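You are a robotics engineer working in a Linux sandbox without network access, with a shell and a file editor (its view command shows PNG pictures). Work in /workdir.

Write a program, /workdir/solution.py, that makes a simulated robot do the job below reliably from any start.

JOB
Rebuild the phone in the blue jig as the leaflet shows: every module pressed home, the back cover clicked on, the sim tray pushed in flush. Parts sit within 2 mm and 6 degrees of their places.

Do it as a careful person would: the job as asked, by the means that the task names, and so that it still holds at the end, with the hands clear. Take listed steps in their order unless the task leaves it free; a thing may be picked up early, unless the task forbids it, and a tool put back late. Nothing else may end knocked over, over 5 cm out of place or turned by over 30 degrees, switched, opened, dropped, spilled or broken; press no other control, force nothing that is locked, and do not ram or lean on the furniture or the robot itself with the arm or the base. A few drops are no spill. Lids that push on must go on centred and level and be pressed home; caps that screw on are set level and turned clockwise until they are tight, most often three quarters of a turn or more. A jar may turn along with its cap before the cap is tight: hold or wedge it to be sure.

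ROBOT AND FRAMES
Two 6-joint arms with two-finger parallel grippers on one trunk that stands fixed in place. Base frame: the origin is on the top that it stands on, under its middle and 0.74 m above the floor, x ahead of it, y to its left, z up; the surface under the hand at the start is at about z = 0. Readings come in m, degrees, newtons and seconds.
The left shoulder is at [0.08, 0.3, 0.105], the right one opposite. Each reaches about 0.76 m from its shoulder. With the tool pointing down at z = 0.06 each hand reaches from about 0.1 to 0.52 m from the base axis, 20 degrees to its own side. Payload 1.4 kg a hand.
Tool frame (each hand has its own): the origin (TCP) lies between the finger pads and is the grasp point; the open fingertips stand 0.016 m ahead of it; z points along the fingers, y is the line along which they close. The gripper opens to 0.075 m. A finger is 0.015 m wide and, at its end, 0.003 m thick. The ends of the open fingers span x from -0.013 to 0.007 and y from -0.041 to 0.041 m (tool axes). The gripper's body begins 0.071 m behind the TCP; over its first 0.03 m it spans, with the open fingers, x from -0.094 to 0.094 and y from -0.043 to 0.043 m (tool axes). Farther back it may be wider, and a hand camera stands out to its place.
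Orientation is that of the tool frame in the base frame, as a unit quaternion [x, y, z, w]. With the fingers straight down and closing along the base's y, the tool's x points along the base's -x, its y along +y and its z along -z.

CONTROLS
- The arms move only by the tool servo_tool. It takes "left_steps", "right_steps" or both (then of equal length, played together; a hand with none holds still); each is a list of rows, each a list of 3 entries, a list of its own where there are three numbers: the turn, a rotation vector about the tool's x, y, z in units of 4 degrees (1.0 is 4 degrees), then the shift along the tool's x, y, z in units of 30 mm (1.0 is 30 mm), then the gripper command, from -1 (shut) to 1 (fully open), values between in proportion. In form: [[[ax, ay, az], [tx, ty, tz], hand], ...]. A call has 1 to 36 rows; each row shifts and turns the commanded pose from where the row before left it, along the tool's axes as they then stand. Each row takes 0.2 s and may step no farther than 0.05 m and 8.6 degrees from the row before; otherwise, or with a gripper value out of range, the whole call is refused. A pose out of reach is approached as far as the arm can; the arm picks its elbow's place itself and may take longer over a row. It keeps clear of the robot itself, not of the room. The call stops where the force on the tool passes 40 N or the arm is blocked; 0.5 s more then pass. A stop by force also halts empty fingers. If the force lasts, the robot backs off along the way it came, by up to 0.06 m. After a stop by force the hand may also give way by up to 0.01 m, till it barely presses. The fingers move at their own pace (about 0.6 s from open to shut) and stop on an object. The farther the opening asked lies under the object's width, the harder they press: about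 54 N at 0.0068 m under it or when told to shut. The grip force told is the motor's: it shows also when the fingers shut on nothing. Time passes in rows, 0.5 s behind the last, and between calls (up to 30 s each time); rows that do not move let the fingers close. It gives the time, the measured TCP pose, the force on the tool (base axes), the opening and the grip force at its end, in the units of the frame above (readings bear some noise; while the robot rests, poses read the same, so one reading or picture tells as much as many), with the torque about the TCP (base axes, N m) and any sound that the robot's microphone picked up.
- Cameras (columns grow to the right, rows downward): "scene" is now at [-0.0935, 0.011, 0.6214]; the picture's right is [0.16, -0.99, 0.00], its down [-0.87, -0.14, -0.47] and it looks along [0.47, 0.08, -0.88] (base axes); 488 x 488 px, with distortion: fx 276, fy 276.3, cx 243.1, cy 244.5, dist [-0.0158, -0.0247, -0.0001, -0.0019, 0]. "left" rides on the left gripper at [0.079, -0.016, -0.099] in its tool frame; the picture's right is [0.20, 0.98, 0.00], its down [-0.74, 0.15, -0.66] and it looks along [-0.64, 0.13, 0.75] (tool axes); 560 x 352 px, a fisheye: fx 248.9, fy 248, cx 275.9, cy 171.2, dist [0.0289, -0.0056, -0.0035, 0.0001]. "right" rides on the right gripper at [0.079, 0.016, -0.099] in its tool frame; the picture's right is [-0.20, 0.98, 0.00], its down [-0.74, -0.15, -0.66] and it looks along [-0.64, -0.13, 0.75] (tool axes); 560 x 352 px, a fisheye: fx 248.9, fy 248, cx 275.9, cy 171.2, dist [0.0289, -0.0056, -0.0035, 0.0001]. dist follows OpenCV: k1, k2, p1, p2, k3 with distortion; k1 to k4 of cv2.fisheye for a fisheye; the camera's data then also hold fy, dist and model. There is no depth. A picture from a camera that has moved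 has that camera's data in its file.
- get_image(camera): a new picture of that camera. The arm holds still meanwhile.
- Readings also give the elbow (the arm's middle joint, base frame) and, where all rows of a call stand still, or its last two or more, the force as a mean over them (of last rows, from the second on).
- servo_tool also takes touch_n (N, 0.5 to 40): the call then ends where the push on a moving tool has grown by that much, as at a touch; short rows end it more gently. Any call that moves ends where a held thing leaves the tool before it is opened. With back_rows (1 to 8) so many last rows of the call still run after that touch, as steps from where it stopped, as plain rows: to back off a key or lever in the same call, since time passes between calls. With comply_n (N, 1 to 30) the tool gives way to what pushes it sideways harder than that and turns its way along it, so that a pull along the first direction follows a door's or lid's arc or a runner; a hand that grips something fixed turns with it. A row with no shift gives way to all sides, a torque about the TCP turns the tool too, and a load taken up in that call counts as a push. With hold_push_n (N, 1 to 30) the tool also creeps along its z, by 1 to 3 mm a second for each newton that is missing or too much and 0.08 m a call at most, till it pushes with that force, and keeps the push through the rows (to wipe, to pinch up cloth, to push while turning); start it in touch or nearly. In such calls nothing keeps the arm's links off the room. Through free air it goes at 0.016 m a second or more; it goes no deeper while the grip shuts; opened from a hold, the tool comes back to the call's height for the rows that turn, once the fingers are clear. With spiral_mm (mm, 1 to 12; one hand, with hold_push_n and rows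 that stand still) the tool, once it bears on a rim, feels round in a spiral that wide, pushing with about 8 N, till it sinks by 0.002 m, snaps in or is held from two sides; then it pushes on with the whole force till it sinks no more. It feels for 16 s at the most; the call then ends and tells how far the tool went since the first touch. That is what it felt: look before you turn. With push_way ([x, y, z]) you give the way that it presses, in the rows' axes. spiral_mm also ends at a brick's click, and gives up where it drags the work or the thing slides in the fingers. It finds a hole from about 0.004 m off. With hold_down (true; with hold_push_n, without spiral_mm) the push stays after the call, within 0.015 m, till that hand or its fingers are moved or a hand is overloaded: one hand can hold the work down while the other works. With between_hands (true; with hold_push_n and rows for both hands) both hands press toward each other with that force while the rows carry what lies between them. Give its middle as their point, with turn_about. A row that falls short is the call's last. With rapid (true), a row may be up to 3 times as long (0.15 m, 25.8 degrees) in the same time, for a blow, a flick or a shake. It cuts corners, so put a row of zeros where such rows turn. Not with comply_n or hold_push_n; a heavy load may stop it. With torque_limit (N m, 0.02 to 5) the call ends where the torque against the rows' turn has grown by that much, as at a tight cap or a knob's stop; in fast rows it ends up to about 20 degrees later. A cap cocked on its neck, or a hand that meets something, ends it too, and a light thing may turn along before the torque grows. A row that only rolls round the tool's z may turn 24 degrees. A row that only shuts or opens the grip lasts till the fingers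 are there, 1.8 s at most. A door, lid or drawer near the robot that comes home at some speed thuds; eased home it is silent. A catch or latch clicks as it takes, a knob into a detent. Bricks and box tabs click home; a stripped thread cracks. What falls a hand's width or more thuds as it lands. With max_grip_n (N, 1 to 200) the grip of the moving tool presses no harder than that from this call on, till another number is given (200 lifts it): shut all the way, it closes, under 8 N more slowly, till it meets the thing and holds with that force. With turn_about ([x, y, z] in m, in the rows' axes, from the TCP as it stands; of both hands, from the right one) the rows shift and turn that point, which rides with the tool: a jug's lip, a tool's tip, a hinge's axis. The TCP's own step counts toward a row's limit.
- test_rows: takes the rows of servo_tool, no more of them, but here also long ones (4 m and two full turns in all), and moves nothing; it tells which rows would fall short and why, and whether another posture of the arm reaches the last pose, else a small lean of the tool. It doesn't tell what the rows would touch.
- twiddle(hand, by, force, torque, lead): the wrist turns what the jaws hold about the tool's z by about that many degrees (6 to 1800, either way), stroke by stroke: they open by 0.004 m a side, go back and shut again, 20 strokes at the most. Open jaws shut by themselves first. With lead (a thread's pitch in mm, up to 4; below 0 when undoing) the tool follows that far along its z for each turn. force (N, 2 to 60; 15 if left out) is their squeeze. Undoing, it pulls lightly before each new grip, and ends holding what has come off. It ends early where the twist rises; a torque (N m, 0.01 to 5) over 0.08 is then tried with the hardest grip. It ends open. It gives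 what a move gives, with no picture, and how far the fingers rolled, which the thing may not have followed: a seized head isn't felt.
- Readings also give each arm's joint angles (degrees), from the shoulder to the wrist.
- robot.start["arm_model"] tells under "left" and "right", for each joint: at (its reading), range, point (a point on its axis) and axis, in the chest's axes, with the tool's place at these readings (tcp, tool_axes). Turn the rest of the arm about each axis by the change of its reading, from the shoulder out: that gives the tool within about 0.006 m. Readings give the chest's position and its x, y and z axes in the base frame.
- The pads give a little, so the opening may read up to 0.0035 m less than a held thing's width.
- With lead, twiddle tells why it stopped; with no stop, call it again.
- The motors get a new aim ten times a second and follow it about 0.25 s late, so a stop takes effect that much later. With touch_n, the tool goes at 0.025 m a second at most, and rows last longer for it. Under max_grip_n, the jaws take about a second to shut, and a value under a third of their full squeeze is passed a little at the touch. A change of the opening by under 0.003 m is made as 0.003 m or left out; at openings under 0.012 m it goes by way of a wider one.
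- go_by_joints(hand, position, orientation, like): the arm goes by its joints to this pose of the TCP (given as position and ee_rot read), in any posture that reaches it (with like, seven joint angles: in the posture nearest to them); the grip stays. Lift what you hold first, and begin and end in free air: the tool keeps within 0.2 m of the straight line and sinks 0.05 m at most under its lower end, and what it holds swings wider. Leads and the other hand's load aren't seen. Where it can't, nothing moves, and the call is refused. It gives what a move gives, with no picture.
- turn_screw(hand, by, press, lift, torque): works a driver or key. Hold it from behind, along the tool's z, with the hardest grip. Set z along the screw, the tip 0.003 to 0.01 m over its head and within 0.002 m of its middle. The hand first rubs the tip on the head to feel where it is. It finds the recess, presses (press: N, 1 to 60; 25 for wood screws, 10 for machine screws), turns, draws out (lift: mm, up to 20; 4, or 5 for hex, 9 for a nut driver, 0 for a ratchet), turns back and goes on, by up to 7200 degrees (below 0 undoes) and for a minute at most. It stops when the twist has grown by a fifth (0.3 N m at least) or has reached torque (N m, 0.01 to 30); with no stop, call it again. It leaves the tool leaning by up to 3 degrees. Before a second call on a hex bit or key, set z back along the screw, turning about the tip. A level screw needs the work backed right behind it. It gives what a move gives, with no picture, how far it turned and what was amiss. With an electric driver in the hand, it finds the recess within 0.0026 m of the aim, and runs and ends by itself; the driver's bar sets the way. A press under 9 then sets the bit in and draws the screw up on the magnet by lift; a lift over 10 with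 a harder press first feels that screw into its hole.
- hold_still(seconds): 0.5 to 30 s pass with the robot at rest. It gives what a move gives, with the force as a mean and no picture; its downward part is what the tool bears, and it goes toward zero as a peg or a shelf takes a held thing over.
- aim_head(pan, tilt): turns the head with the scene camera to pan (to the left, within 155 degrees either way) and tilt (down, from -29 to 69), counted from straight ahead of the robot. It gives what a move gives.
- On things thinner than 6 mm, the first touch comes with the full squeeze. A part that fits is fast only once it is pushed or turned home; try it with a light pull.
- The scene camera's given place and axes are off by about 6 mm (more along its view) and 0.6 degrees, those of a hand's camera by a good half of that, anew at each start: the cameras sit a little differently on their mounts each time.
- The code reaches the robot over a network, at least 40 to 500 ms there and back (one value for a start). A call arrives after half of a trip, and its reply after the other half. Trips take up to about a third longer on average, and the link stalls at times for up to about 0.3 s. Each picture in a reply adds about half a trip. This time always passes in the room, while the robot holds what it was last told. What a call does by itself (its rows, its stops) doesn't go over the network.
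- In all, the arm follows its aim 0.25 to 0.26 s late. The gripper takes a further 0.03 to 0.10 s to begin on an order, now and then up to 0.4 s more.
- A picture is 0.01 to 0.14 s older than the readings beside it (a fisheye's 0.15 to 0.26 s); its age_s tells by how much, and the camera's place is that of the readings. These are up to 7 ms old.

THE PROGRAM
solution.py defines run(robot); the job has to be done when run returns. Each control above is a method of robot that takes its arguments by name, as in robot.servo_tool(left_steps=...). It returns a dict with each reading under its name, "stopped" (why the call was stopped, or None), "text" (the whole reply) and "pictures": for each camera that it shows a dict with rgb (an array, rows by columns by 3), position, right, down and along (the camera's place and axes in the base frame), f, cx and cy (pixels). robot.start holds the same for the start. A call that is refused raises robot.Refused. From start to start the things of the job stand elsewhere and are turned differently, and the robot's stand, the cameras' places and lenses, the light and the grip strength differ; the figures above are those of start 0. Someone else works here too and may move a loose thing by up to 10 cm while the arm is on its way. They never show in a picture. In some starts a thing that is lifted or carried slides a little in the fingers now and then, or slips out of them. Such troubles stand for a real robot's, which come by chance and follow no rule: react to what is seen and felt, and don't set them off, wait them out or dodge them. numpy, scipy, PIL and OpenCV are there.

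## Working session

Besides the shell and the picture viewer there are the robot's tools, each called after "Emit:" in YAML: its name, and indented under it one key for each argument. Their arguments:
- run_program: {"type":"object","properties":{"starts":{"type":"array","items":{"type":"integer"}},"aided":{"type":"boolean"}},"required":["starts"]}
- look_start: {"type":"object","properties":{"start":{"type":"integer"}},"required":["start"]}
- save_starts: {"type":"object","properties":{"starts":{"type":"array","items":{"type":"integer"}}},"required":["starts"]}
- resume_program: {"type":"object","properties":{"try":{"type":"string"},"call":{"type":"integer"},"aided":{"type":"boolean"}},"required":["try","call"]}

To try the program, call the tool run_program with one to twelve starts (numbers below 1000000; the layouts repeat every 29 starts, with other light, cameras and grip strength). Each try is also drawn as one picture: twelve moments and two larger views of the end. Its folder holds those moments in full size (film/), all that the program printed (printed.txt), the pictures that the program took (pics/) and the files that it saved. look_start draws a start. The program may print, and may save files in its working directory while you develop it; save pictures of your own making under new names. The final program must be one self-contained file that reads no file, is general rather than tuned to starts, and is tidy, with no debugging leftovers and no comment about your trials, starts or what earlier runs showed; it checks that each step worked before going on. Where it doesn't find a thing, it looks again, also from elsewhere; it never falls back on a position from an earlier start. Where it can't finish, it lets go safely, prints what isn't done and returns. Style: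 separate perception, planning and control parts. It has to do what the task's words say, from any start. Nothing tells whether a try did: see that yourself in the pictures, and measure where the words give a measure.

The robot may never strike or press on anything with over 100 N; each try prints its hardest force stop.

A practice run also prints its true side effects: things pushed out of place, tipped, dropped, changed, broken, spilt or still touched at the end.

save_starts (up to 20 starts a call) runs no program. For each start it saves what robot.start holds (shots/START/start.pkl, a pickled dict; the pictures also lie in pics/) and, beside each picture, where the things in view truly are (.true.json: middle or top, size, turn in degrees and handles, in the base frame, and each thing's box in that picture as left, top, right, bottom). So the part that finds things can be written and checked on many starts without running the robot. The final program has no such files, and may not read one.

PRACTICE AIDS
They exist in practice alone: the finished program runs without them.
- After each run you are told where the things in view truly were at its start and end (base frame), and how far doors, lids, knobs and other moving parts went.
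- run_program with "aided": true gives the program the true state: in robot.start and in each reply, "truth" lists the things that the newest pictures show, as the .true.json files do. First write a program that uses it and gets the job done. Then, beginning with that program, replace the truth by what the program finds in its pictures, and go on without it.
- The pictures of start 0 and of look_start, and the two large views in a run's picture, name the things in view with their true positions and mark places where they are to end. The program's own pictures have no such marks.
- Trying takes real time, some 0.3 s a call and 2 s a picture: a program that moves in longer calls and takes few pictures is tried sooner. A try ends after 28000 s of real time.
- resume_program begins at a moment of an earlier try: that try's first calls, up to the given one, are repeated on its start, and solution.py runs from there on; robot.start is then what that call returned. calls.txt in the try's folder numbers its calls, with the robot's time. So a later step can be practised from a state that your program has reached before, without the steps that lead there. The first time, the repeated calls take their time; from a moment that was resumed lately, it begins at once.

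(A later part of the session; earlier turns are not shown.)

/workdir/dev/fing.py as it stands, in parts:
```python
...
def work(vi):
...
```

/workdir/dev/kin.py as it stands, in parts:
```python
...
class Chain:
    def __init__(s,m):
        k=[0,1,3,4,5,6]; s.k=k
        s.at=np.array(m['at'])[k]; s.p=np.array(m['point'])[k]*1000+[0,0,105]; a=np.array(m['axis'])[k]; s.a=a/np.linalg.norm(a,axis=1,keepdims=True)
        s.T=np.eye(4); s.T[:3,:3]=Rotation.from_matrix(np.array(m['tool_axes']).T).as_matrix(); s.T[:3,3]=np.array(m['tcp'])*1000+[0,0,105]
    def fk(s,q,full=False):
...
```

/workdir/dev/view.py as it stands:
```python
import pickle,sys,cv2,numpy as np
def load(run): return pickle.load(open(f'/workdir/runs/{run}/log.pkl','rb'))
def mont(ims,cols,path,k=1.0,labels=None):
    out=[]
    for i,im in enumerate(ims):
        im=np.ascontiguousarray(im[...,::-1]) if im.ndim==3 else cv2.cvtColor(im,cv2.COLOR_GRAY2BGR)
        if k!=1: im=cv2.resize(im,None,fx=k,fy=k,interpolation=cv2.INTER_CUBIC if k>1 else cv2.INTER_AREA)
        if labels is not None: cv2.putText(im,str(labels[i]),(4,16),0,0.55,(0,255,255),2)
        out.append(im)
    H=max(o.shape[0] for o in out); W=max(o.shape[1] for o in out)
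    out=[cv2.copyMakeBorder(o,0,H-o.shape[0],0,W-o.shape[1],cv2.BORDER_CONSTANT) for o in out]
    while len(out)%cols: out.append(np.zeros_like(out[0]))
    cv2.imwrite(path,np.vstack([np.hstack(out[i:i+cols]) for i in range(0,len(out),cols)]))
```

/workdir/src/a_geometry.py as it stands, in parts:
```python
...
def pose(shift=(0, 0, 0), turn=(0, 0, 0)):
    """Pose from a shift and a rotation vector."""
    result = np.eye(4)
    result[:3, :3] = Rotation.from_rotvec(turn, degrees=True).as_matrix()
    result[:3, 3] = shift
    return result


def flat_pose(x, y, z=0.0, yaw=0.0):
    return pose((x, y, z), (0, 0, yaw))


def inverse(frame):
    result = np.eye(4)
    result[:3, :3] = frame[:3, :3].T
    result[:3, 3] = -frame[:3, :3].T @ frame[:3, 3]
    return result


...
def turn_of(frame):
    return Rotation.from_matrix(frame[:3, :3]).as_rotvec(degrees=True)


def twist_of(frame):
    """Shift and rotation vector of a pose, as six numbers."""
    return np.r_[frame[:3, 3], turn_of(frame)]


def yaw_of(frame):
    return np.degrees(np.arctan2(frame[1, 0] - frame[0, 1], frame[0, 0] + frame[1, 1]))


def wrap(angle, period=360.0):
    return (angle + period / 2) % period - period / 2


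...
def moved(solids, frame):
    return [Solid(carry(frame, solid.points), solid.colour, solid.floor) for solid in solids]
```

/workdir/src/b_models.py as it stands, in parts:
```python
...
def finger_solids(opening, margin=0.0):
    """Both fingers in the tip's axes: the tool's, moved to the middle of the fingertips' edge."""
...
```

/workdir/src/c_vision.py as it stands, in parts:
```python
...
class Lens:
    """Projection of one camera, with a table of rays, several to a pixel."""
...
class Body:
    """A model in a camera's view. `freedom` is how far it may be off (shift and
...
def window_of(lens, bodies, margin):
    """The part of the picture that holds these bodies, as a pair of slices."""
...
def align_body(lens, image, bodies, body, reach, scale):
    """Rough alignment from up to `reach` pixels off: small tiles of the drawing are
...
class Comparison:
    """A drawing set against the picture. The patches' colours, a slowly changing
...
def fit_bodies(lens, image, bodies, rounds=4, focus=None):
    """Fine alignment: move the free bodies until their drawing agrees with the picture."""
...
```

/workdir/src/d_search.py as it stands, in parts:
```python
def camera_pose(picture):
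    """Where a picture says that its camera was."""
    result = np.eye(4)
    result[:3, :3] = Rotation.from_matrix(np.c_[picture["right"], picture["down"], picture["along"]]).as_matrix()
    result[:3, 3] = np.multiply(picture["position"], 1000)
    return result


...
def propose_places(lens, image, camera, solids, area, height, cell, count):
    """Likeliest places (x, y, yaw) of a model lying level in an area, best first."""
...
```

```bash
cd /workdir && cat > src/e_estimate.py <<'E'


# ----------------------------------------------------------------------------
# Perception: where the arms and the fixtures truly are.
# ----------------------------------------------------------------------------

class Chain:
    """The joints of one arm, as the robot describes them. Works on stacks of angles."""

    ELBOW_UP = (0, 20, 95, 65, 90, 0)

    def __init__(self, model, chest):
        self.used = np.linalg.norm(model["axis"], axis=1) > 0.5
        self.at, self.limits = (np.array(model[key], float)[self.used] for key in ("at", "range"))
        self.points = (np.array(model["point"])[self.used] + chest) * 1000
        self.axes = np.array(model["axis"])[self.used]
        self.axes /= np.linalg.norm(self.axes, axis=1, keepdims=True)
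        self.screws = np.zeros((6, 4, 4))
        self.screws[:, :3, :3] = np.cross(np.eye(3), self.axes[:, None])
        self.screws[:, :3, 3] = np.cross(self.points, self.axes)
        self.tool = np.eye(4)
        self.tool[:3, :3] = Rotation.from_matrix(np.transpose(model["tool_axes"])).as_matrix()
        self.tool[:3, 3] = np.add(model["tcp"], chest) * 1000

    def links(self, angles):
        frames = [np.broadcast_to(np.eye(4), np.shape(angles)[:-1] + (4, 4))]
        for screw, turn in zip(self.screws, np.moveaxis(np.radians(angles - self.at), -1, 0)[..., None, None]):
            frames.append(frames[-1] @ (np.eye(4) + np.sin(turn) * screw + (1 - np.cos(turn)) * (screw @ screw)))
        return frames

    def forward(self, angles):
        return self.links(angles)[-1] @ self.tool

    def solve(self, goals, seed=None):
        """Angles that put the tool at the goals, limits aside; nan where there are none."""
        shape, goals = np.shape(goals)[:-2], np.reshape(goals, (-1, 4, 4))
        angles = np.tile(np.array(self.ELBOW_UP if seed is None else seed, float), (len(goals), 1))
        if seed is None:
            reach = goals[:, :3, 3] - self.points[0]
            angles[:, 0] = self.axes[0, 2] * np.degrees(np.arctan2(reach[:, 1], reach[:, 0]))
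            left = turn_of(np.linalg.inv(self.forward(angles)) @ goals)
            angles[:, 5] = left @ self.tool[:3, :3].T @ self.axes[5]
        for _ in range(20):
            frames = self.links(angles)
            tool = frames[-1] @ self.tool
            error = np.c_[goals[:, :3, 3] - tool[:, :3, 3], turn_of(goals @ np.linalg.inv(tool))]
            if abs(error).max() < 1e-4:
                break
            columns = []
            for frame, point, axis in zip(frames, self.points, self.axes):
                axis, lever = frame[:, :3, :3] @ axis, tool[:, :3, 3] - (frame @ [*point, 1])[:, :3]
                columns.append(np.c_[np.radians(np.cross(axis, lever)), axis])
            slope = np.stack(columns, 1)
            step = np.linalg.solve(slope @ slope.transpose(0, 2, 1) + 1e-4 * np.eye(6), slope @ error[..., None])[..., 0]
            angles += step / np.maximum(abs(step).max(1, keepdims=True) / 25, 1)
        angles[abs(error).max(1) > 0.05] = np.nan
        return wrap(angles).reshape(shape + (6,))

    def room(self, angles):
        """Degrees to the nearest joint limit."""
        return np.nan_to_num(np.minimum(angles - self.limits[:, 0], self.limits[:, 1] - angles).min(-1), nan=-180)


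class Estimate:
    """Kalman filter over the arms' errors and the fixtures' places. An arm has joint
    offsets, a shifted foot, a shifted tip, and play that changes with each move."""

    ARM_DOUBT = np.r_[[1.5] * 3, [2.5] * 3, 3, 3, 3, 0.8, 0.8, 0.3, 1.5, 1.5, 1.5, 0.4, 0.4, 0.4]
    PLAY = np.array([0.5, 0.5, 0.3, 0.18, 0.18, 0.18])
    PLACE_DOUBT = np.array([10, 10, 0.3, 2.5])

    def __init__(self, chains):
        self.chains = chains
        sizes = {**{side: 24 for side in chains}, **{name: 4 for name in FIXTURES}}
        ends = np.cumsum(list(sizes.values()))
        self.slots = {name: np.arange(end - size, end) for (name, size), end in zip(sizes.items(), ends)}
        self.state = np.zeros(ends[-1])
        self.covariance = np.diag(np.r_[np.tile(np.r_[self.ARM_DOUBT, self.PLAY], len(chains)),
                                        np.tile(self.PLACE_DOUBT, len(FIXTURES))] ** 2)

    def put(self, fixture, place):
        """Start anew with a fixture at a roughly known place."""
        slot = self.slots[fixture]
        self.state[slot] = place[0, 3], place[1, 3], 0, yaw_of(place)
        self.covariance[slot] = self.covariance[:, slot] = 0
        self.covariance[slot, slot] = self.PLACE_DOUBT ** 2

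    def place(self, fixture, state=None):
        return flat_pose(*(self.state if state is None else state)[self.slots[fixture]])

    def _errors(self, side, state=None):
        offsets, foot, tip, play = (self.state if state is None else state)[self.slots[side]].reshape(4, 6)
        base = pose(self.chains[side].points[0])
        return offsets, base @ pose(foot[:3], foot[3:]) @ inverse(base), TIP_IN_TOOL @ pose(*(tip + play).reshape(2, 3))

    def tip(self, side, angles, state=None):
        """True pose of the fingertips at these joint readings."""
        offsets, foot, tip = self._errors(side, state)
        return foot @ self.chains[side].forward(angles + offsets) @ tip

    def angles(self, side, tips):
        """Joint readings at which the fingertips truly are at these poses."""
        offsets, foot, tip = self._errors(side)
        return self.chains[side].solve(inverse(foot) @ np.asarray(tips) @ inverse(tip)) - offsets

    def stir(self, side, distance):
        """A move of this length renews the play, the more the longer it is."""
        play, kept = self.slots[side][-6:], np.exp(-(distance / 40) ** 2)
        self.state[play] *= kept
        self.covariance[play] *= kept
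        self.covariance[:, play] *= kept
        self.covariance[play, play] += max(1 - kept ** 2, 0.5) * self.PLAY ** 2

    def _linearise(self, side, angles, fixture, seen):
        def misfit(state):
            return twist_of(inverse(self.tip(side, angles, state)) @ self.place(fixture, state) @ seen)
        error, slope = misfit(self.state), np.zeros((6, len(self.state)))
        for index in np.r_[self.slots[side], self.slots[fixture]]:
            slope[:, index] = (misfit(self.state + 0.01 * np.eye(len(self.state))[index]) - error) / 0.01
        return error, slope

    def doubt(self, side, angles, fixture):
        """Standard deviations of the tip's shift and turn relative to a fixture."""
        _, slope = self._linearise(side, angles, fixture, inverse(self.place(fixture)) @ self.tip(side, angles))
        return np.sqrt(np.diag(slope @ self.covariance @ slope.T))

    def observe(self, side, angles, fixture, seen, noise):
        """Take in the tip's pose in a fixture's frame, with its covariance in the tip's axes.
        Returns how many standard deviations off it was."""
        before = self.state.copy()
        for _ in range(2):
            error, slope = self._linearise(side, angles, fixture, seen)
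            error += slope @ (before - self.state)
            firmness = np.linalg.inv(slope @ self.covariance @ slope.T + noise)
            gain = self.covariance @ slope.T @ firmness
            self.state = before - gain @ error
        self.covariance -= gain @ slope @ self.covariance
        self.covariance = (self.covariance + self.covariance.T) / 2
        return float(np.sqrt(error @ firmness @ error))
E
python - <<'E'
s=open('/workdir/src/a_geometry.py').read()
s=s.replace("return Rotation.from_matrix(frame[:3, :3]).as_rotvec(degrees=True)","return Rotation.from_matrix(frame[..., :3, :3]).as_rotvec(degrees=True)")
s=s.replace('''def inverse(frame):''','''def hand_pose(point, yaw, pitch=0.0):
    """Fingers down at a point. At yaw 0 they close along y and the camera looks toward +x;
    a positive pitch leans the fingers the way the camera looks."""
    return flat_pose(*point, yaw) @ pose(turn=(0, 180 - pitch, 0))


def inverse(frame):''')
open('/workdir/src/a_geometry.py','w').write(s)
E
cat > dev/t18.py <<'E'
from core import *
Lay=pickle.load(open('layouts.pkl','rb'))
st=pickle.load(open('/workdir/shots/0/start.pkl','rb'))
ch={h:Chain(st['arm_model'][h],st['chest position']) for h in ('left','right')}
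E=Estimate(ch)
for s in range(20):
    F={n:flat_pose(Lay[s,n][0],Lay[s,n][1],0,Lay[s,n][2]) for n in ('jig','board rest','module rest','cover')}
    line=[]; t=time.time()
    for p in LEAFLET_ORDER:
        src=F['cover'] if p.rest is None else F[p.rest]@flat_pose(*p.post[:2],14); dst=F['jig']@flat_pose(*p.seat)
        ax,pt,w=p.grips[0]; best=None
        for h in ch:
            c=[(yaw,pitch) for yaw in ((0,180) if ax=='y' else (90,-90)) for pitch in (0,5,-5,10,-10,15,-15,20,-20,30,-30)]
            G=np.array([[pose((0,0,dz))@T@hand_pose(pt,*k) for T,dz in ((src,0),(src,25),(dst,0),(dst,10))] for k in c])
            room=ch[h].room(E.angles(h,G)).min(1)
            for k,r in zip(c,room):
                if r>3 and (best is None or abs(k[1])<abs(best[2])): best=(h[0],*k,r)
        line.append('%s%4d/%-3d'%best[:3] if best else '   ---   ')
    print('%2d'%s,' '.join(line),'%.1f'%(time.time()-t))
print('  ',' '.join('%-9s'%p.name[:9] for p in LEAFLET_ORDER))
E
cd dev && OMP_NUM_THREADS=1 python t18.py 2>&1 | tail -n 22
```

```text
 0 l   0/0   l   0/0   l   0/0   l   0/0   l   0/0   l   0/0   l   0/0   l -90/0   l 180/0   l -90/0   r  90/0   l -90/-5  l   0/0   0.3
 1 r   0/0   l   0/0   l   0/0   l   0/0   l   0/0   l   0/0   l   0/0   r  90/0   r   0/0   r  90/0   r  90/0   l -90/0   l   0/0   0.3
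 2 r   0/0   l   0/0   l   0/0   l   0/0   l   0/0   l   0/0   l   0/0   r  90/0   r   0/0   r  90/0   r  90/0   l -90/-5  l   0/0   0.3
 3 r   0/0   l   0/0   l   0/0   l   0/0   l   0/0   l   0/0   l   0/0   r  90/0   r   0/0   r  90/0   r  90/0   l -90/0   l   0/0   0.3
 4 r   0/0   l   0/0   l   0/0   l   0/0   l   0/0   l   0/0   l   0/0   r  90/0   r   0/0   r  90/0   r  90/0      ---    l   0/0   0.3
 5 r   0/0   l   0/0   l   0/0   l   0/0   l   0/0   l   0/0   l   0/0   r  90/0   r   0/0   r  90/0   l -90/5   l -90/-20 l   0/0   0.3
 6 r   0/0   l   0/0   l   0/0   l   0/0   l   0/0   l   0/0   l   0/0   r  90/0   r   0/0   r  90/0   r  90/0   l -90/0   l   0/0   0.3
 7 r   0/0   l   0/0   l   0/0   l   0/0   l   0/0   l   0/0   l   0/0   l -90/5   r   0/0   l -90/0   l -90/10  l -90/0   l   0/0   0.3
 8 r   0/0   l   0/0   l   0/0   l   0/0   l   0/0   l   0/0   l   0/0   r  90/0   r   0/0   r  90/0   r  90/0      ---    l   0/0   0.3
 9 r   0/0   l   0/0   l   0/0   l   0/0   l   0/0   l   0/0   l   0/0   r  90/0   r   0/0   r  90/0   r  90/0   l -90/0   l   0/0   0.3
10 r   0/0   l   0/0   l   0/0   l   0/0   l   0/0   l   0/0   l   0/0   r  90/0   r   0/0   r  90/0   r  90/0      ---    l   0/0   0.3
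11 r   0/0   l   0/0   l   0/0   l   0/0   l   0/0   l   0/0   l   0/0   l -90/5   r   0/0   l -90/0   l -90/5   l -90/0   l   0/0   0.3
12 r   0/0   l   0/0   l   0/0   l   0/0   l   0/0   l   0/0   l   0/0   r  90/0   r   0/0   r  90/0   r  90/0   l -90/0   l   0/0   0.3
13 r   0/0   l   0/0   l   0/0   l   0/0   l   0/0   l   0/0   l   0/0   r  90/0   r   0/0   r  90/0   r  90/0   l -90/0   l   0/0   0.3
14 r   0/0   l   0/0   l   0/0   l   0/0   l   0/0   l   0/0   l   0/0   r  90/0   r   0/0   r  90/0   r  90/0   r  90/0   l   0/0   0.3
15 r   0/0   l   0/0   l   0/0   l   0/0   l   0/0   l   0/0   l   0/0   r  90/0   r   0/0   r  90/0   r  90/0   l -90/0   l   0/0   0.3
16 l   0/0   l   0/0   l   0/0   l   0/0   l   0/0   l   0/0   l   0/0   l -90/0   r   0/0   l -90/0   r  90/0   l -90/0   l   0/0   0.3
17 l   0/0   l   0/0   l   0/0   l   0/0   l   0/0   l   0/0   l   0/0   r  90/0   r   0/0   l -90/0   l -90/5   l -90/0   l   0/0   0.3
18 r   0/0   l   0/0   l   0/0   l   0/0   l   0/0   l   0/0   l   0/0   r  90/0   r   0/0   r  90/0   r  90/0   l -90/0   l   0/0   0.3
19 r   0/0   l   0/0   l   0/0   l   0/0   l   0/0   l   0/0   l   0/0   r  90/0   r   0/0   r  90/0   r  90/0   l -90/0   l   0/0   0.3
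   port boar main boar radio shi shield pl earpiece  small cam large cam vibration loudspeak battery   link stri back cove sim tray 
```

```bash
cd /workdir && cat > src/g_control.py <<'E'


# ----------------------------------------------------------------------------
# Control: one hand, moved in true coordinates.
# ----------------------------------------------------------------------------

class Trouble(Exception):
    """A step did not work."""


class Hand:
    ROWS_PER_CALL = 36

    def __init__(self, robot, side, estimate):
        self.robot, self.side, self.estimate = robot, side, estimate
        self.chain = estimate.chains[side]
        self._read(robot.start)
        picture = robot.start["pictures"][side]
        self.lens = Lens(picture)
        self.mount = inverse(camera_pose(picture)) @ self.reading @ TIP_IN_TOOL
        self.asked_opening = self.opening

    def _read(self, reply):
        self.reading = np.eye(4)
        self.reading[:3, :3] = Rotation.from_quat(reply[f"{self.side}_ee_rot"]).as_matrix()
        self.reading[:3, 3] = np.multiply(reply[f"{self.side}_position"], 1000)
        self.angles = self.chain.solve(self.reading, np.array(reply[f"{self.side}_joint angles"])[self.chain.used])
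        self.opening = reply[f"{self.side}_opening"] * 1000
        self.force = np.array(reply[f"{self.side}_force"])
        self.reply = reply

    @property
    def tip(self):
        return self.estimate.tip(self.side, self.angles)

    @property
    def camera(self):
        return self.tip @ inverse(self.mount)

    def picture(self):
        return self.robot.get_image(camera=self.side)["pictures"][self.side]["rgb"].astype(np.float32)

    def _play(self, tools, **options):
        """Run through tool poses, given as the arm reads them, one to a row."""
        grip = float(np.clip(2 * self.asked_opening / WIDEST - 1, -1, 1))
        for first in range(0, len(tools), self.ROWS_PER_CALL):
            batch = tools[first:first + self.ROWS_PER_CALL]
            steps = [inverse(a) @ b for a, b in zip([self.reading] + batch, batch)]
            rows = [[(turn_of(step) / 4).tolist(), (step[:3, 3] / 30).tolist(), grip] for step in steps]
            self._read(self.robot.servo_tool(**{f"{self.side}_steps": rows}, **options))
            if self.reply["stopped"]:
                break
        return self.reply["stopped"]

    def _path(self, tips, pace):
        """Rows along straight lines, turning the way that the joints allow."""
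        ends = self.estimate.angles(self.side, tips)
        if np.isnan(ends).any():
            raise Trouble(f"the {self.side} hand cannot reach so far")
        tools = []
        for start, end in zip([self.angles, *ends], ends):
            samples = self.chain.forward(np.linspace(start, end, 9))
            turn = 8 * np.linalg.norm(turn_of(np.linalg.inv(samples[:-1]) @ samples[1:]), axis=1).max()
            here, there = samples[[0, -1], :3, 3]
            count = int(max(np.linalg.norm(there - here) / pace, turn / 7.5)) + 1
            line = self.chain.forward(np.linspace(start, end, count + 1))
            line[:, :3, 3] = np.linspace(here, there, count + 1)
            tools += list(line[1:])
        return tools

    def move(self, *tips, opening=None, pace=30.0, rest=1, **options):
        """Move through true tip poses. Returns why it stopped early, if it did."""
        if opening is not None:
            self.asked_opening = opening
        step = twist_of(inverse(self.tip) @ tips[-1])
        self.estimate.stir(self.side, np.linalg.norm(step[:3]) + 2 * np.linalg.norm(step[3:]))
        tools = self._path(tips, pace)
        return self._play(tools + tools[-1:] * rest, **options)

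    def grip(self, opening, force=None, rows=1):
        self.asked_opening = opening
        self._play([self.reading] * rows, **({} if force is None else {"max_grip_n": force}))
E
cat > src/f_scene.py <<'E'


# ----------------------------------------------------------------------------
# Perception: what lies where.
# ----------------------------------------------------------------------------

WORK_AREA = (40, 600, -450, 500)


@dataclass
class Whereabouts:
    """A part's pose on its `holder`: a fixture's name, "table", or a hand's side."""
    holder: str
    pose: np.ndarray


class Scene:
    GOOD_MATCH = 0.62

    def __init__(self, robot, estimate):
        self.robot, self.estimate = robot, estimate
        self.lens = Lens(robot.start["pictures"]["scene"])
        self.parts = {part: Whereabouts(part.rest, flat_pose(*part.post[:2], POST_TOP))
                      for part in LEAFLET_ORDER if part.rest}

    def solids_of(self, fixture, without=None):
        return FIXTURES[fixture] + [solid for part, where in self.parts.items()
                                    if where.holder == fixture and part is not without
                                    for solid in moved(part.solids, where.pose)]

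    def place_of(self, part):
        where = self.parts[part]
        return where.pose if where.holder == "table" else self.estimate.place(where.holder) @ where.pose

    def find_from_afar(self, picture, solids):
        """Best place of a large thing in a picture of the scene camera, and how well it fits."""
        image, camera = picture["rgb"].astype(np.float32), camera_pose(picture)
        height = np.median([solid.points[:, 2].mean() for solid in solids])
        places = propose_places(self.lens, image, camera, solids, WORK_AREA, min(height, 16), 3, 3)
        bodies = [Body(solids, inverse(camera) @ flat_pose(x, y, 0, yaw), (8, 8, 0.5, 0.1, 0.1, 5))
                  for x, y, yaw, score in places if score > 0.75 * places[0][3]]
        for body in bodies:
            align_body(self.lens, image, [body], body, 5, 1)
            fit_bodies(self.lens, image, [body], 5)
        best = max(bodies, key=lambda body: body.match)
        place = camera @ best.pose
        return flat_pose(*place[:2, 3], 0, yaw_of(place)), best.match

    def calibrate(self, hand, image):
        """Find the open fingers in a picture of their own camera."""
        fingers = Body(finger_solids(hand.opening), hand.mount, (5, 5, 5, 0.3, 0.3, 0.3), (0, 0, -10))
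        palm = Body(PALM, hand.mount, mask=True)
        for reach, scale in ((24, 2), (6, 1)):
            align_body(hand.lens, image, [fingers, palm], fingers, reach, scale)
            palm.pose = fingers.pose
        fit_bodies(hand.lens, image, [fingers, palm], 8)
        if fingers.match > 0.75:
            hand.mount = fingers.pose
        return fingers.match > 0.75

    def look(self, hand, fixture, part=None, freedom=None):
        """Take a picture with a hand's camera, learn from it where the hand is relative to
        a fixture, and fit a part that is in view. Returns the fitted bodies."""
        image = hand.picture()
        view = inverse(hand.camera)
        place = self.estimate.place(fixture)
        doubt = self.estimate.doubt(hand.side, hand.angles, fixture)
        shift, turn = max(2.0, 2 * doubt[:3].max()), max(1.0, 2 * doubt[3:].max())
        pivot = (inverse(place) @ hand.tip)[:3, 3]
        anchor = Body(self.solids_of(fixture, part), view @ place, (shift,) * 3 + (turn,) * 3, pivot)
        bodies = [anchor, Body(finger_solids(hand.opening, 0.3) + PALM, hand.mount, mask=True)]
        subject = None
        if part is not None:
            where = self.parts[part]
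            held = where.holder == hand.side
            subject = Body(part.solids, hand.mount @ where.pose if held else view @ self.place_of(part))
            bodies.append(subject)
        stages = [(60, 3), (16, 2), (6, 1)] if shift > 6 else [(16, 2), (6, 1)] if shift > 3 else [(6, 1)]
        for reach, scale in stages:
            align_body(hand.lens, image, bodies if subject is None or held else bodies[:2], anchor, reach, scale)
        if subject is not None and not held:
            subject.pose = anchor.pose @ inverse(place) @ self.place_of(part)
        fit_bodies(hand.lens, image, bodies, 5)
        if anchor.match > self.GOOD_MATCH:
            seen = inverse(anchor.pose) @ hand.mount
            axes = np.kron(np.eye(2), seen[:3, :3])
            noise = 9 * axes.T @ anchor.covariance @ axes + 0.04 ** 2 * np.eye(6)
            anchor.surprise = self.estimate.observe(hand.side, hand.angles, fixture, seen, noise)
        if subject is not None:
            if not held:
                subject.pose = anchor.pose @ inverse(self.estimate.place(fixture)) @ self.place_of(part)
            subject.freedom, anchor.freedom = freedom, None
            fit_bodies(hand.lens, image, bodies, 6)
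        self.last = image, bodies
        return anchor, subject
E
cat > dev/harness.py <<'E'


import pickle, time
np.set_printoptions(suppress=True, linewidth=220, precision=2)
LOG = open('log.txt', 'w')
def log(*a): print(*a, file=LOG, flush=True)
class Spy:
    def __init__(s, robot): s.r = robot; s.start = robot.start; s.Refused = robot.Refused; s.n = 0; s.pics = 0; s.rec = []; s.truth = robot.start.get('truth')
    def __getattr__(s, name):
        def call(**k):
            t = time.time(); r = getattr(s.r, name)(**k); s.n += 1
            if r.get('truth'): s.truth = r['truth']
            s.rec.append((name, k, {a: b for a, b in r.items()}))
            if name == 'get_image': s.pics += 1; log('   #%d picture %d %s' % (s.n, s.pics, k['camera'])); return r
            h = 'left' if 'left_steps' in k or k.get('hand') == 'left' else 'right'
            extra = [l for l in r['text'].split('\n') if not l.startswith(('clock', 'left_', 'right_', 'chest', 'head', 'left joints', 'right joints'))]
            log('   #%d %s %s rows %d %s t=%.1f F=%s op=%.1f gf=%s' % (s.n, name[:5], h, len(k.get(h + '_steps', [])), {a: b for a, b in k.items() if not a.endswith('_steps')} or '', r['clock'], r[h + '_force'], r[h + '_opening'] * 1000, r[h + '_grip_force']), r['stopped'] or '', extra or '', r.get('sound', ''))
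            return r
        return call
    def save(s): pickle.dump(dict(start=s.start, rec=s.rec), open('rec.pkl', 'wb'))
def snap(scene, hand, name, focus=None, k=3):
    image, bodies = scene.last
    w = window_of(hand.lens, [focus or bodies[0]], 25 if focus else 8)
    if min(p.stop - p.start for p in w) < 8: return
    s = Comparison(hand.lens, image, bodies, w)
    im = np.hstack([((a.clip(0, 255) / 255) ** 0.7 * 255)[::-1, ::-1, ::-1] for a in (s.seen, s.model)]).astype(np.uint8)
    cv2.imwrite(name + '.png', cv2.resize(im, None, fx=k, fy=k, interpolation=cv2.INTER_CUBIC))
def true_of(robot, name):
    for t in robot.truth or []:
        if name in t['name']: return np.array(t['centre']) * 1000, (t['yaw'] + 270) % 360 - 180, t['tilt'], np.array(t['foot_top_z']) * 1000
E
cat > dev/exp1.py <<'E'
def run(robot):
    robot = Spy(robot)
    try: main(robot)
    finally: robot.save()
def main(robot):
    chains = {h: Chain(robot.start['arm_model'][h], robot.start['chest position']) for h in ('left', 'right')}
    E = Estimate(chains); S = Scene(robot, E); H = {h: Hand(robot, h, E) for h in chains}
    for n in FIXTURES:
        p, m = S.find_from_afar(robot.start['pictures']['scene'], S.solids_of(n)); E.put(n, p); log(n, twist_of(p), m)
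    for h in H.values(): log(h.side, S.calibrate(h, robot.start['pictures'][h.side]['rgb'].astype(np.float32)), inverse(h.mount)[:3, 3])
    def look(h, f, goal=None, **k):
        t = time.time(); before = h.tip; a, b = S.look(h, f, **k)
        log('look', f, 'match %.2f' % a.match, 'surprise %.1f' % getattr(a, 'surprise', -1), 'jump', twist_of(inverse(before) @ h.tip), 'tip', twist_of(inverse(E.place(f)) @ h.tip)[:3], '' if goal is None else twist_of(inverse(goal()) @ h.tip), '%.1fs' % (time.time() - t))
        return a, b
    def servo(h, f, goal, n=3, tol=0.35, **k):
        for i in range(n):
            h.move(goal(), **k); look(h, f, goal)
            if np.linalg.norm(twist_of(inverse(goal()) @ h.tip)[:3]) < tol: break
    def probe(h, part, pt, yaw, w, zs):
        base = lambda z: (lambda: S.place_of(part) @ hand_pose((pt[0], pt[1], z), yaw))
        h.move(base(16)(), opening=w + 5); look(h, part.rest, base(16))
        for z in zs:
            servo(h, part.rest, base(z), 3 if z == zs[0] else 2, opening=w + 5, pace=8)
            z0 = (inverse(S.place_of(part)) @ h.tip)[2, 3]
            h.grip(max(w - 14, 0), 10, 5); log('PROBE', part.name, pt, yaw, 'z %.2f' % z0, 'opening %.1f' % h.opening, h.reply[h.side + '_grip_force'])
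            h.grip(w + 5)
        h.move(base(18)())
    def touch(h, f, place, yaw):
        h.move(place @ hand_pose((0, 0, 14), yaw), opening=0); look(h, f)
        servo(h, f, lambda: place @ hand_pose((0, 0, 3), yaw), 2)
        h.move(place @ hand_pose((0, 0, -6), yaw), pace=0.7, touch_n=3); look(h, f); log('TOUCH', twist_of(inverse(place) @ h.tip)[:3])
        h.move(place @ hand_pose((0, 0, 18), yaw))
    h = H['right']
    for pt, yaw in (((0, 0, 70), 0), ((0, 10, 45), 70), ((20, -20, 45), -40)):
        h.move(E.place('module rest') @ hand_pose(pt, yaw)); look(h, 'module rest')
    touch(h, 'module rest', E.place('module rest') @ flat_pose(20, 30, 5.4), 0)
    probe(h, PORT_BOARD, (0, 0), 0, 12, (5, 3.3, 2.2, 0.5))
    probe(h, PORT_BOARD, (-17, 0), 0, 12, (3.3,))
    probe(h, LINK_STRIP, (0, 0), 90, 9, (3.5, 1.5))
    probe(h, LINK_STRIP, (0, 34), 90, 9, (3.5,))
    touch(h, 'module rest', S.place_of(BATTERY) @ flat_pose(0, 0, 6), 0)
    h.move(hand_pose((250, -330, 110), 0), opening=75)
    h = H['left']
    for pt, yaw in (((0, 0, 70), 0), ((0, -10, 45), -70), ((20, 20, 45), 40)):
        h.move(E.place('board rest') @ hand_pose(pt, yaw)); look(h, 'board rest')
    probe(h, LARGE_CAMERA, (0, 0), 0, 13, (7, 5.8, 4))
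    probe(h, MAIN_BOARD, (-10, 0), 0, 32, (2.7, 0.6))
    probe(h, SHIELD_PLATE, (0, 0), 0, 22, (2.2, 1))
    touch(h, 'board rest', S.place_of(SIM_TRAY) @ flat_pose(0, 0, 1.5), 0)
    h.move(E.place('jig') @ hand_pose((0, 20, 60), 0)); look(h, 'jig')
    touch(h, 'jig', E.place('jig') @ flat_pose(0, 29, 28), 0)
    touch(h, 'jig', E.place('jig') @ flat_pose(-5, -12, 25.4), 0)
    touch(h, 'jig', E.place('jig') @ flat_pose(0, -57, 25.4), 0)
    log(E.state)
E
cat > build.sh <<'E'
#!/bin/bash
# build.sh [experiment]  : with an argument appends the harness and dev/<experiment>.py
cd /workdir
cat src/*.py > solution.py
if [ -n "$1" ]; then cat dev/harness.py dev/$1.py >> solution.py; fi
python -m py_compile solution.py && rm -rf __pycache__
E
chmod +x build.sh && ./build.sh exp1
```

```text
(no output)
```

Emit:
run_program:
  starts: [1]
  aided: true

```text
start 1: the program ran to its end; ended at 237 s after 188 calls; force stops 0; side effects: none; picture: runs/006_start1/film.png
truly, at the start (base frame, m): earpiece middle [0.404, 0.253, 0.017], turned -88.0 degrees; vibration motor middle [0.353, -0.192, 0.017], turned -74.0 degrees; phone battery middle [0.288, -0.184, 0.017], turned -74.0 degrees; loaded sim tray middle [0.347, 0.225, 0.015], turned -88.0 degrees; main board middle [0.299, 0.282, 0.016], turned -88.0 degrees; shield plate middle [0.29, 0.224, 0.015], turned -88.0 degrees; radio shield middle [0.406, 0.215, 0.015], turned -88.0 degrees; large camera middle [0.361, 0.29, 0.018], turned -88.0 degrees; small camera middle [0.403, 0.291, 0.018], turned -88.0 degrees; port board middle [0.307, -0.247, 0.016], turned -74.0 degrees; loudspeaker middle [0.364, -0.231, 0.017], turned -74.0 degrees; link strip middle [0.395, -0.174, 0.017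], turned -74.0 degrees; back cover middle [0.416, 0.036, 0.004], turned -89.0 degrees; board rest middle [0.344, 0.253, 0.008], turned -88.0 degrees; thumb nut middle [0.418, 0.39, 0.015], turned 90.0 degrees; beeper middle [0.362, 0.394, 0.014], turned -90.0 degrees
truly, at the end (base frame, m): earpiece middle [0.404, 0.253, 0.017], turned -88.0 degrees; vibration motor middle [0.353, -0.192, 0.017], turned -74.0 degrees; phone battery middle [0.288, -0.184, 0.017], turned -74.0 degrees; loaded sim tray middle [0.347, 0.225, 0.015], turned -88.0 degrees; main board middle [0.298, 0.281, 0.016], turned -88.0 degrees; shield plate middle [0.29, 0.223, 0.015], turned -88.0 degrees; radio shield middle [0.406, 0.215, 0.015], turned -88.0 degrees; large camera middle [0.362, 0.29, 0.018], turned -89.0 degrees; small camera middle [0.403, 0.291, 0.018], turned -88.0 degrees; port board middle [0.309, -0.247, 0.016], turned -74.0 degrees; loudspeaker middle [0.364, -0.231, 0.017], turned -74.0 degrees; link strip middle [0.395, -0.175, 0.017], turned -74.0 degrees; back cover middle [0.416, 0.036, 0.004], turned -89.0 degrees; open phone frame middle [0.318, 0.02, 0.026], turned -90.0 degrees; module rest middle [0.339, -0.194, 0.007], turned -74.0 degrees; board rest middle [0.344, 0.253, 0.008], turned -88.0 degrees
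```

```bash
cd /workdir && ls && ls runs && grep -E "PROBE|TOUCH" runs/006_start1/log.txt
```

```text
build.sh
dev
pics
runs
shots
solution.py
src
start0
002_start1
003_start1
004_start1
005_start17
006_start1
TOUCH [0.6  0.19 2.67]
PROBE port board (0, 0) 0 z 4.44 opening 7.6 7.0
PROBE port board (0, 0) 0 z 3.34 opening 7.4 10.6
PROBE port board (0, 0) 0 z 1.16 opening 10.6 18.9
PROBE port board (0, 0) 0 z 0.80 opening 10.4 21.1
PROBE port board (-17, 0) 0 z 2.17 opening 7.6 6.9
PROBE link strip (0, 0) 90 z 3.46 opening 7.0 25.2
PROBE link strip (0, 0) 90 z 0.22 opening 7.8 7.3
PROBE link strip (0, 34) 90 z 1.85 opening 7.2 20.7
TOUCH [-0.58 -0.48  2.43]
PROBE large camera (0, 0) 0 z 6.18 opening 12.3 10.6
PROBE large camera (0, 0) 0 z 5.59 opening 12.3 10.7
PROBE large camera (0, 0) 0 z 3.18 opening 12.2 13.7
PROBE main board (-10, 0) 0 z 1.78 opening 31.2 13.4
PROBE main board (-10, 0) 0 z 0.67 opening 31.5 10.7
PROBE shield plate (0, 0) 0 z 1.77 opening 21.3 12.1
PROBE shield plate (0, 0) 0 z 1.04 opening 21.7 7.0
TOUCH [0.1  0.65 2.02]
TOUCH [-0.58 -0.75  2.31]
TOUCH [ 0.22 -0.44  1.8 ]
TOUCH [-0.83 -0.32  2.12]
```

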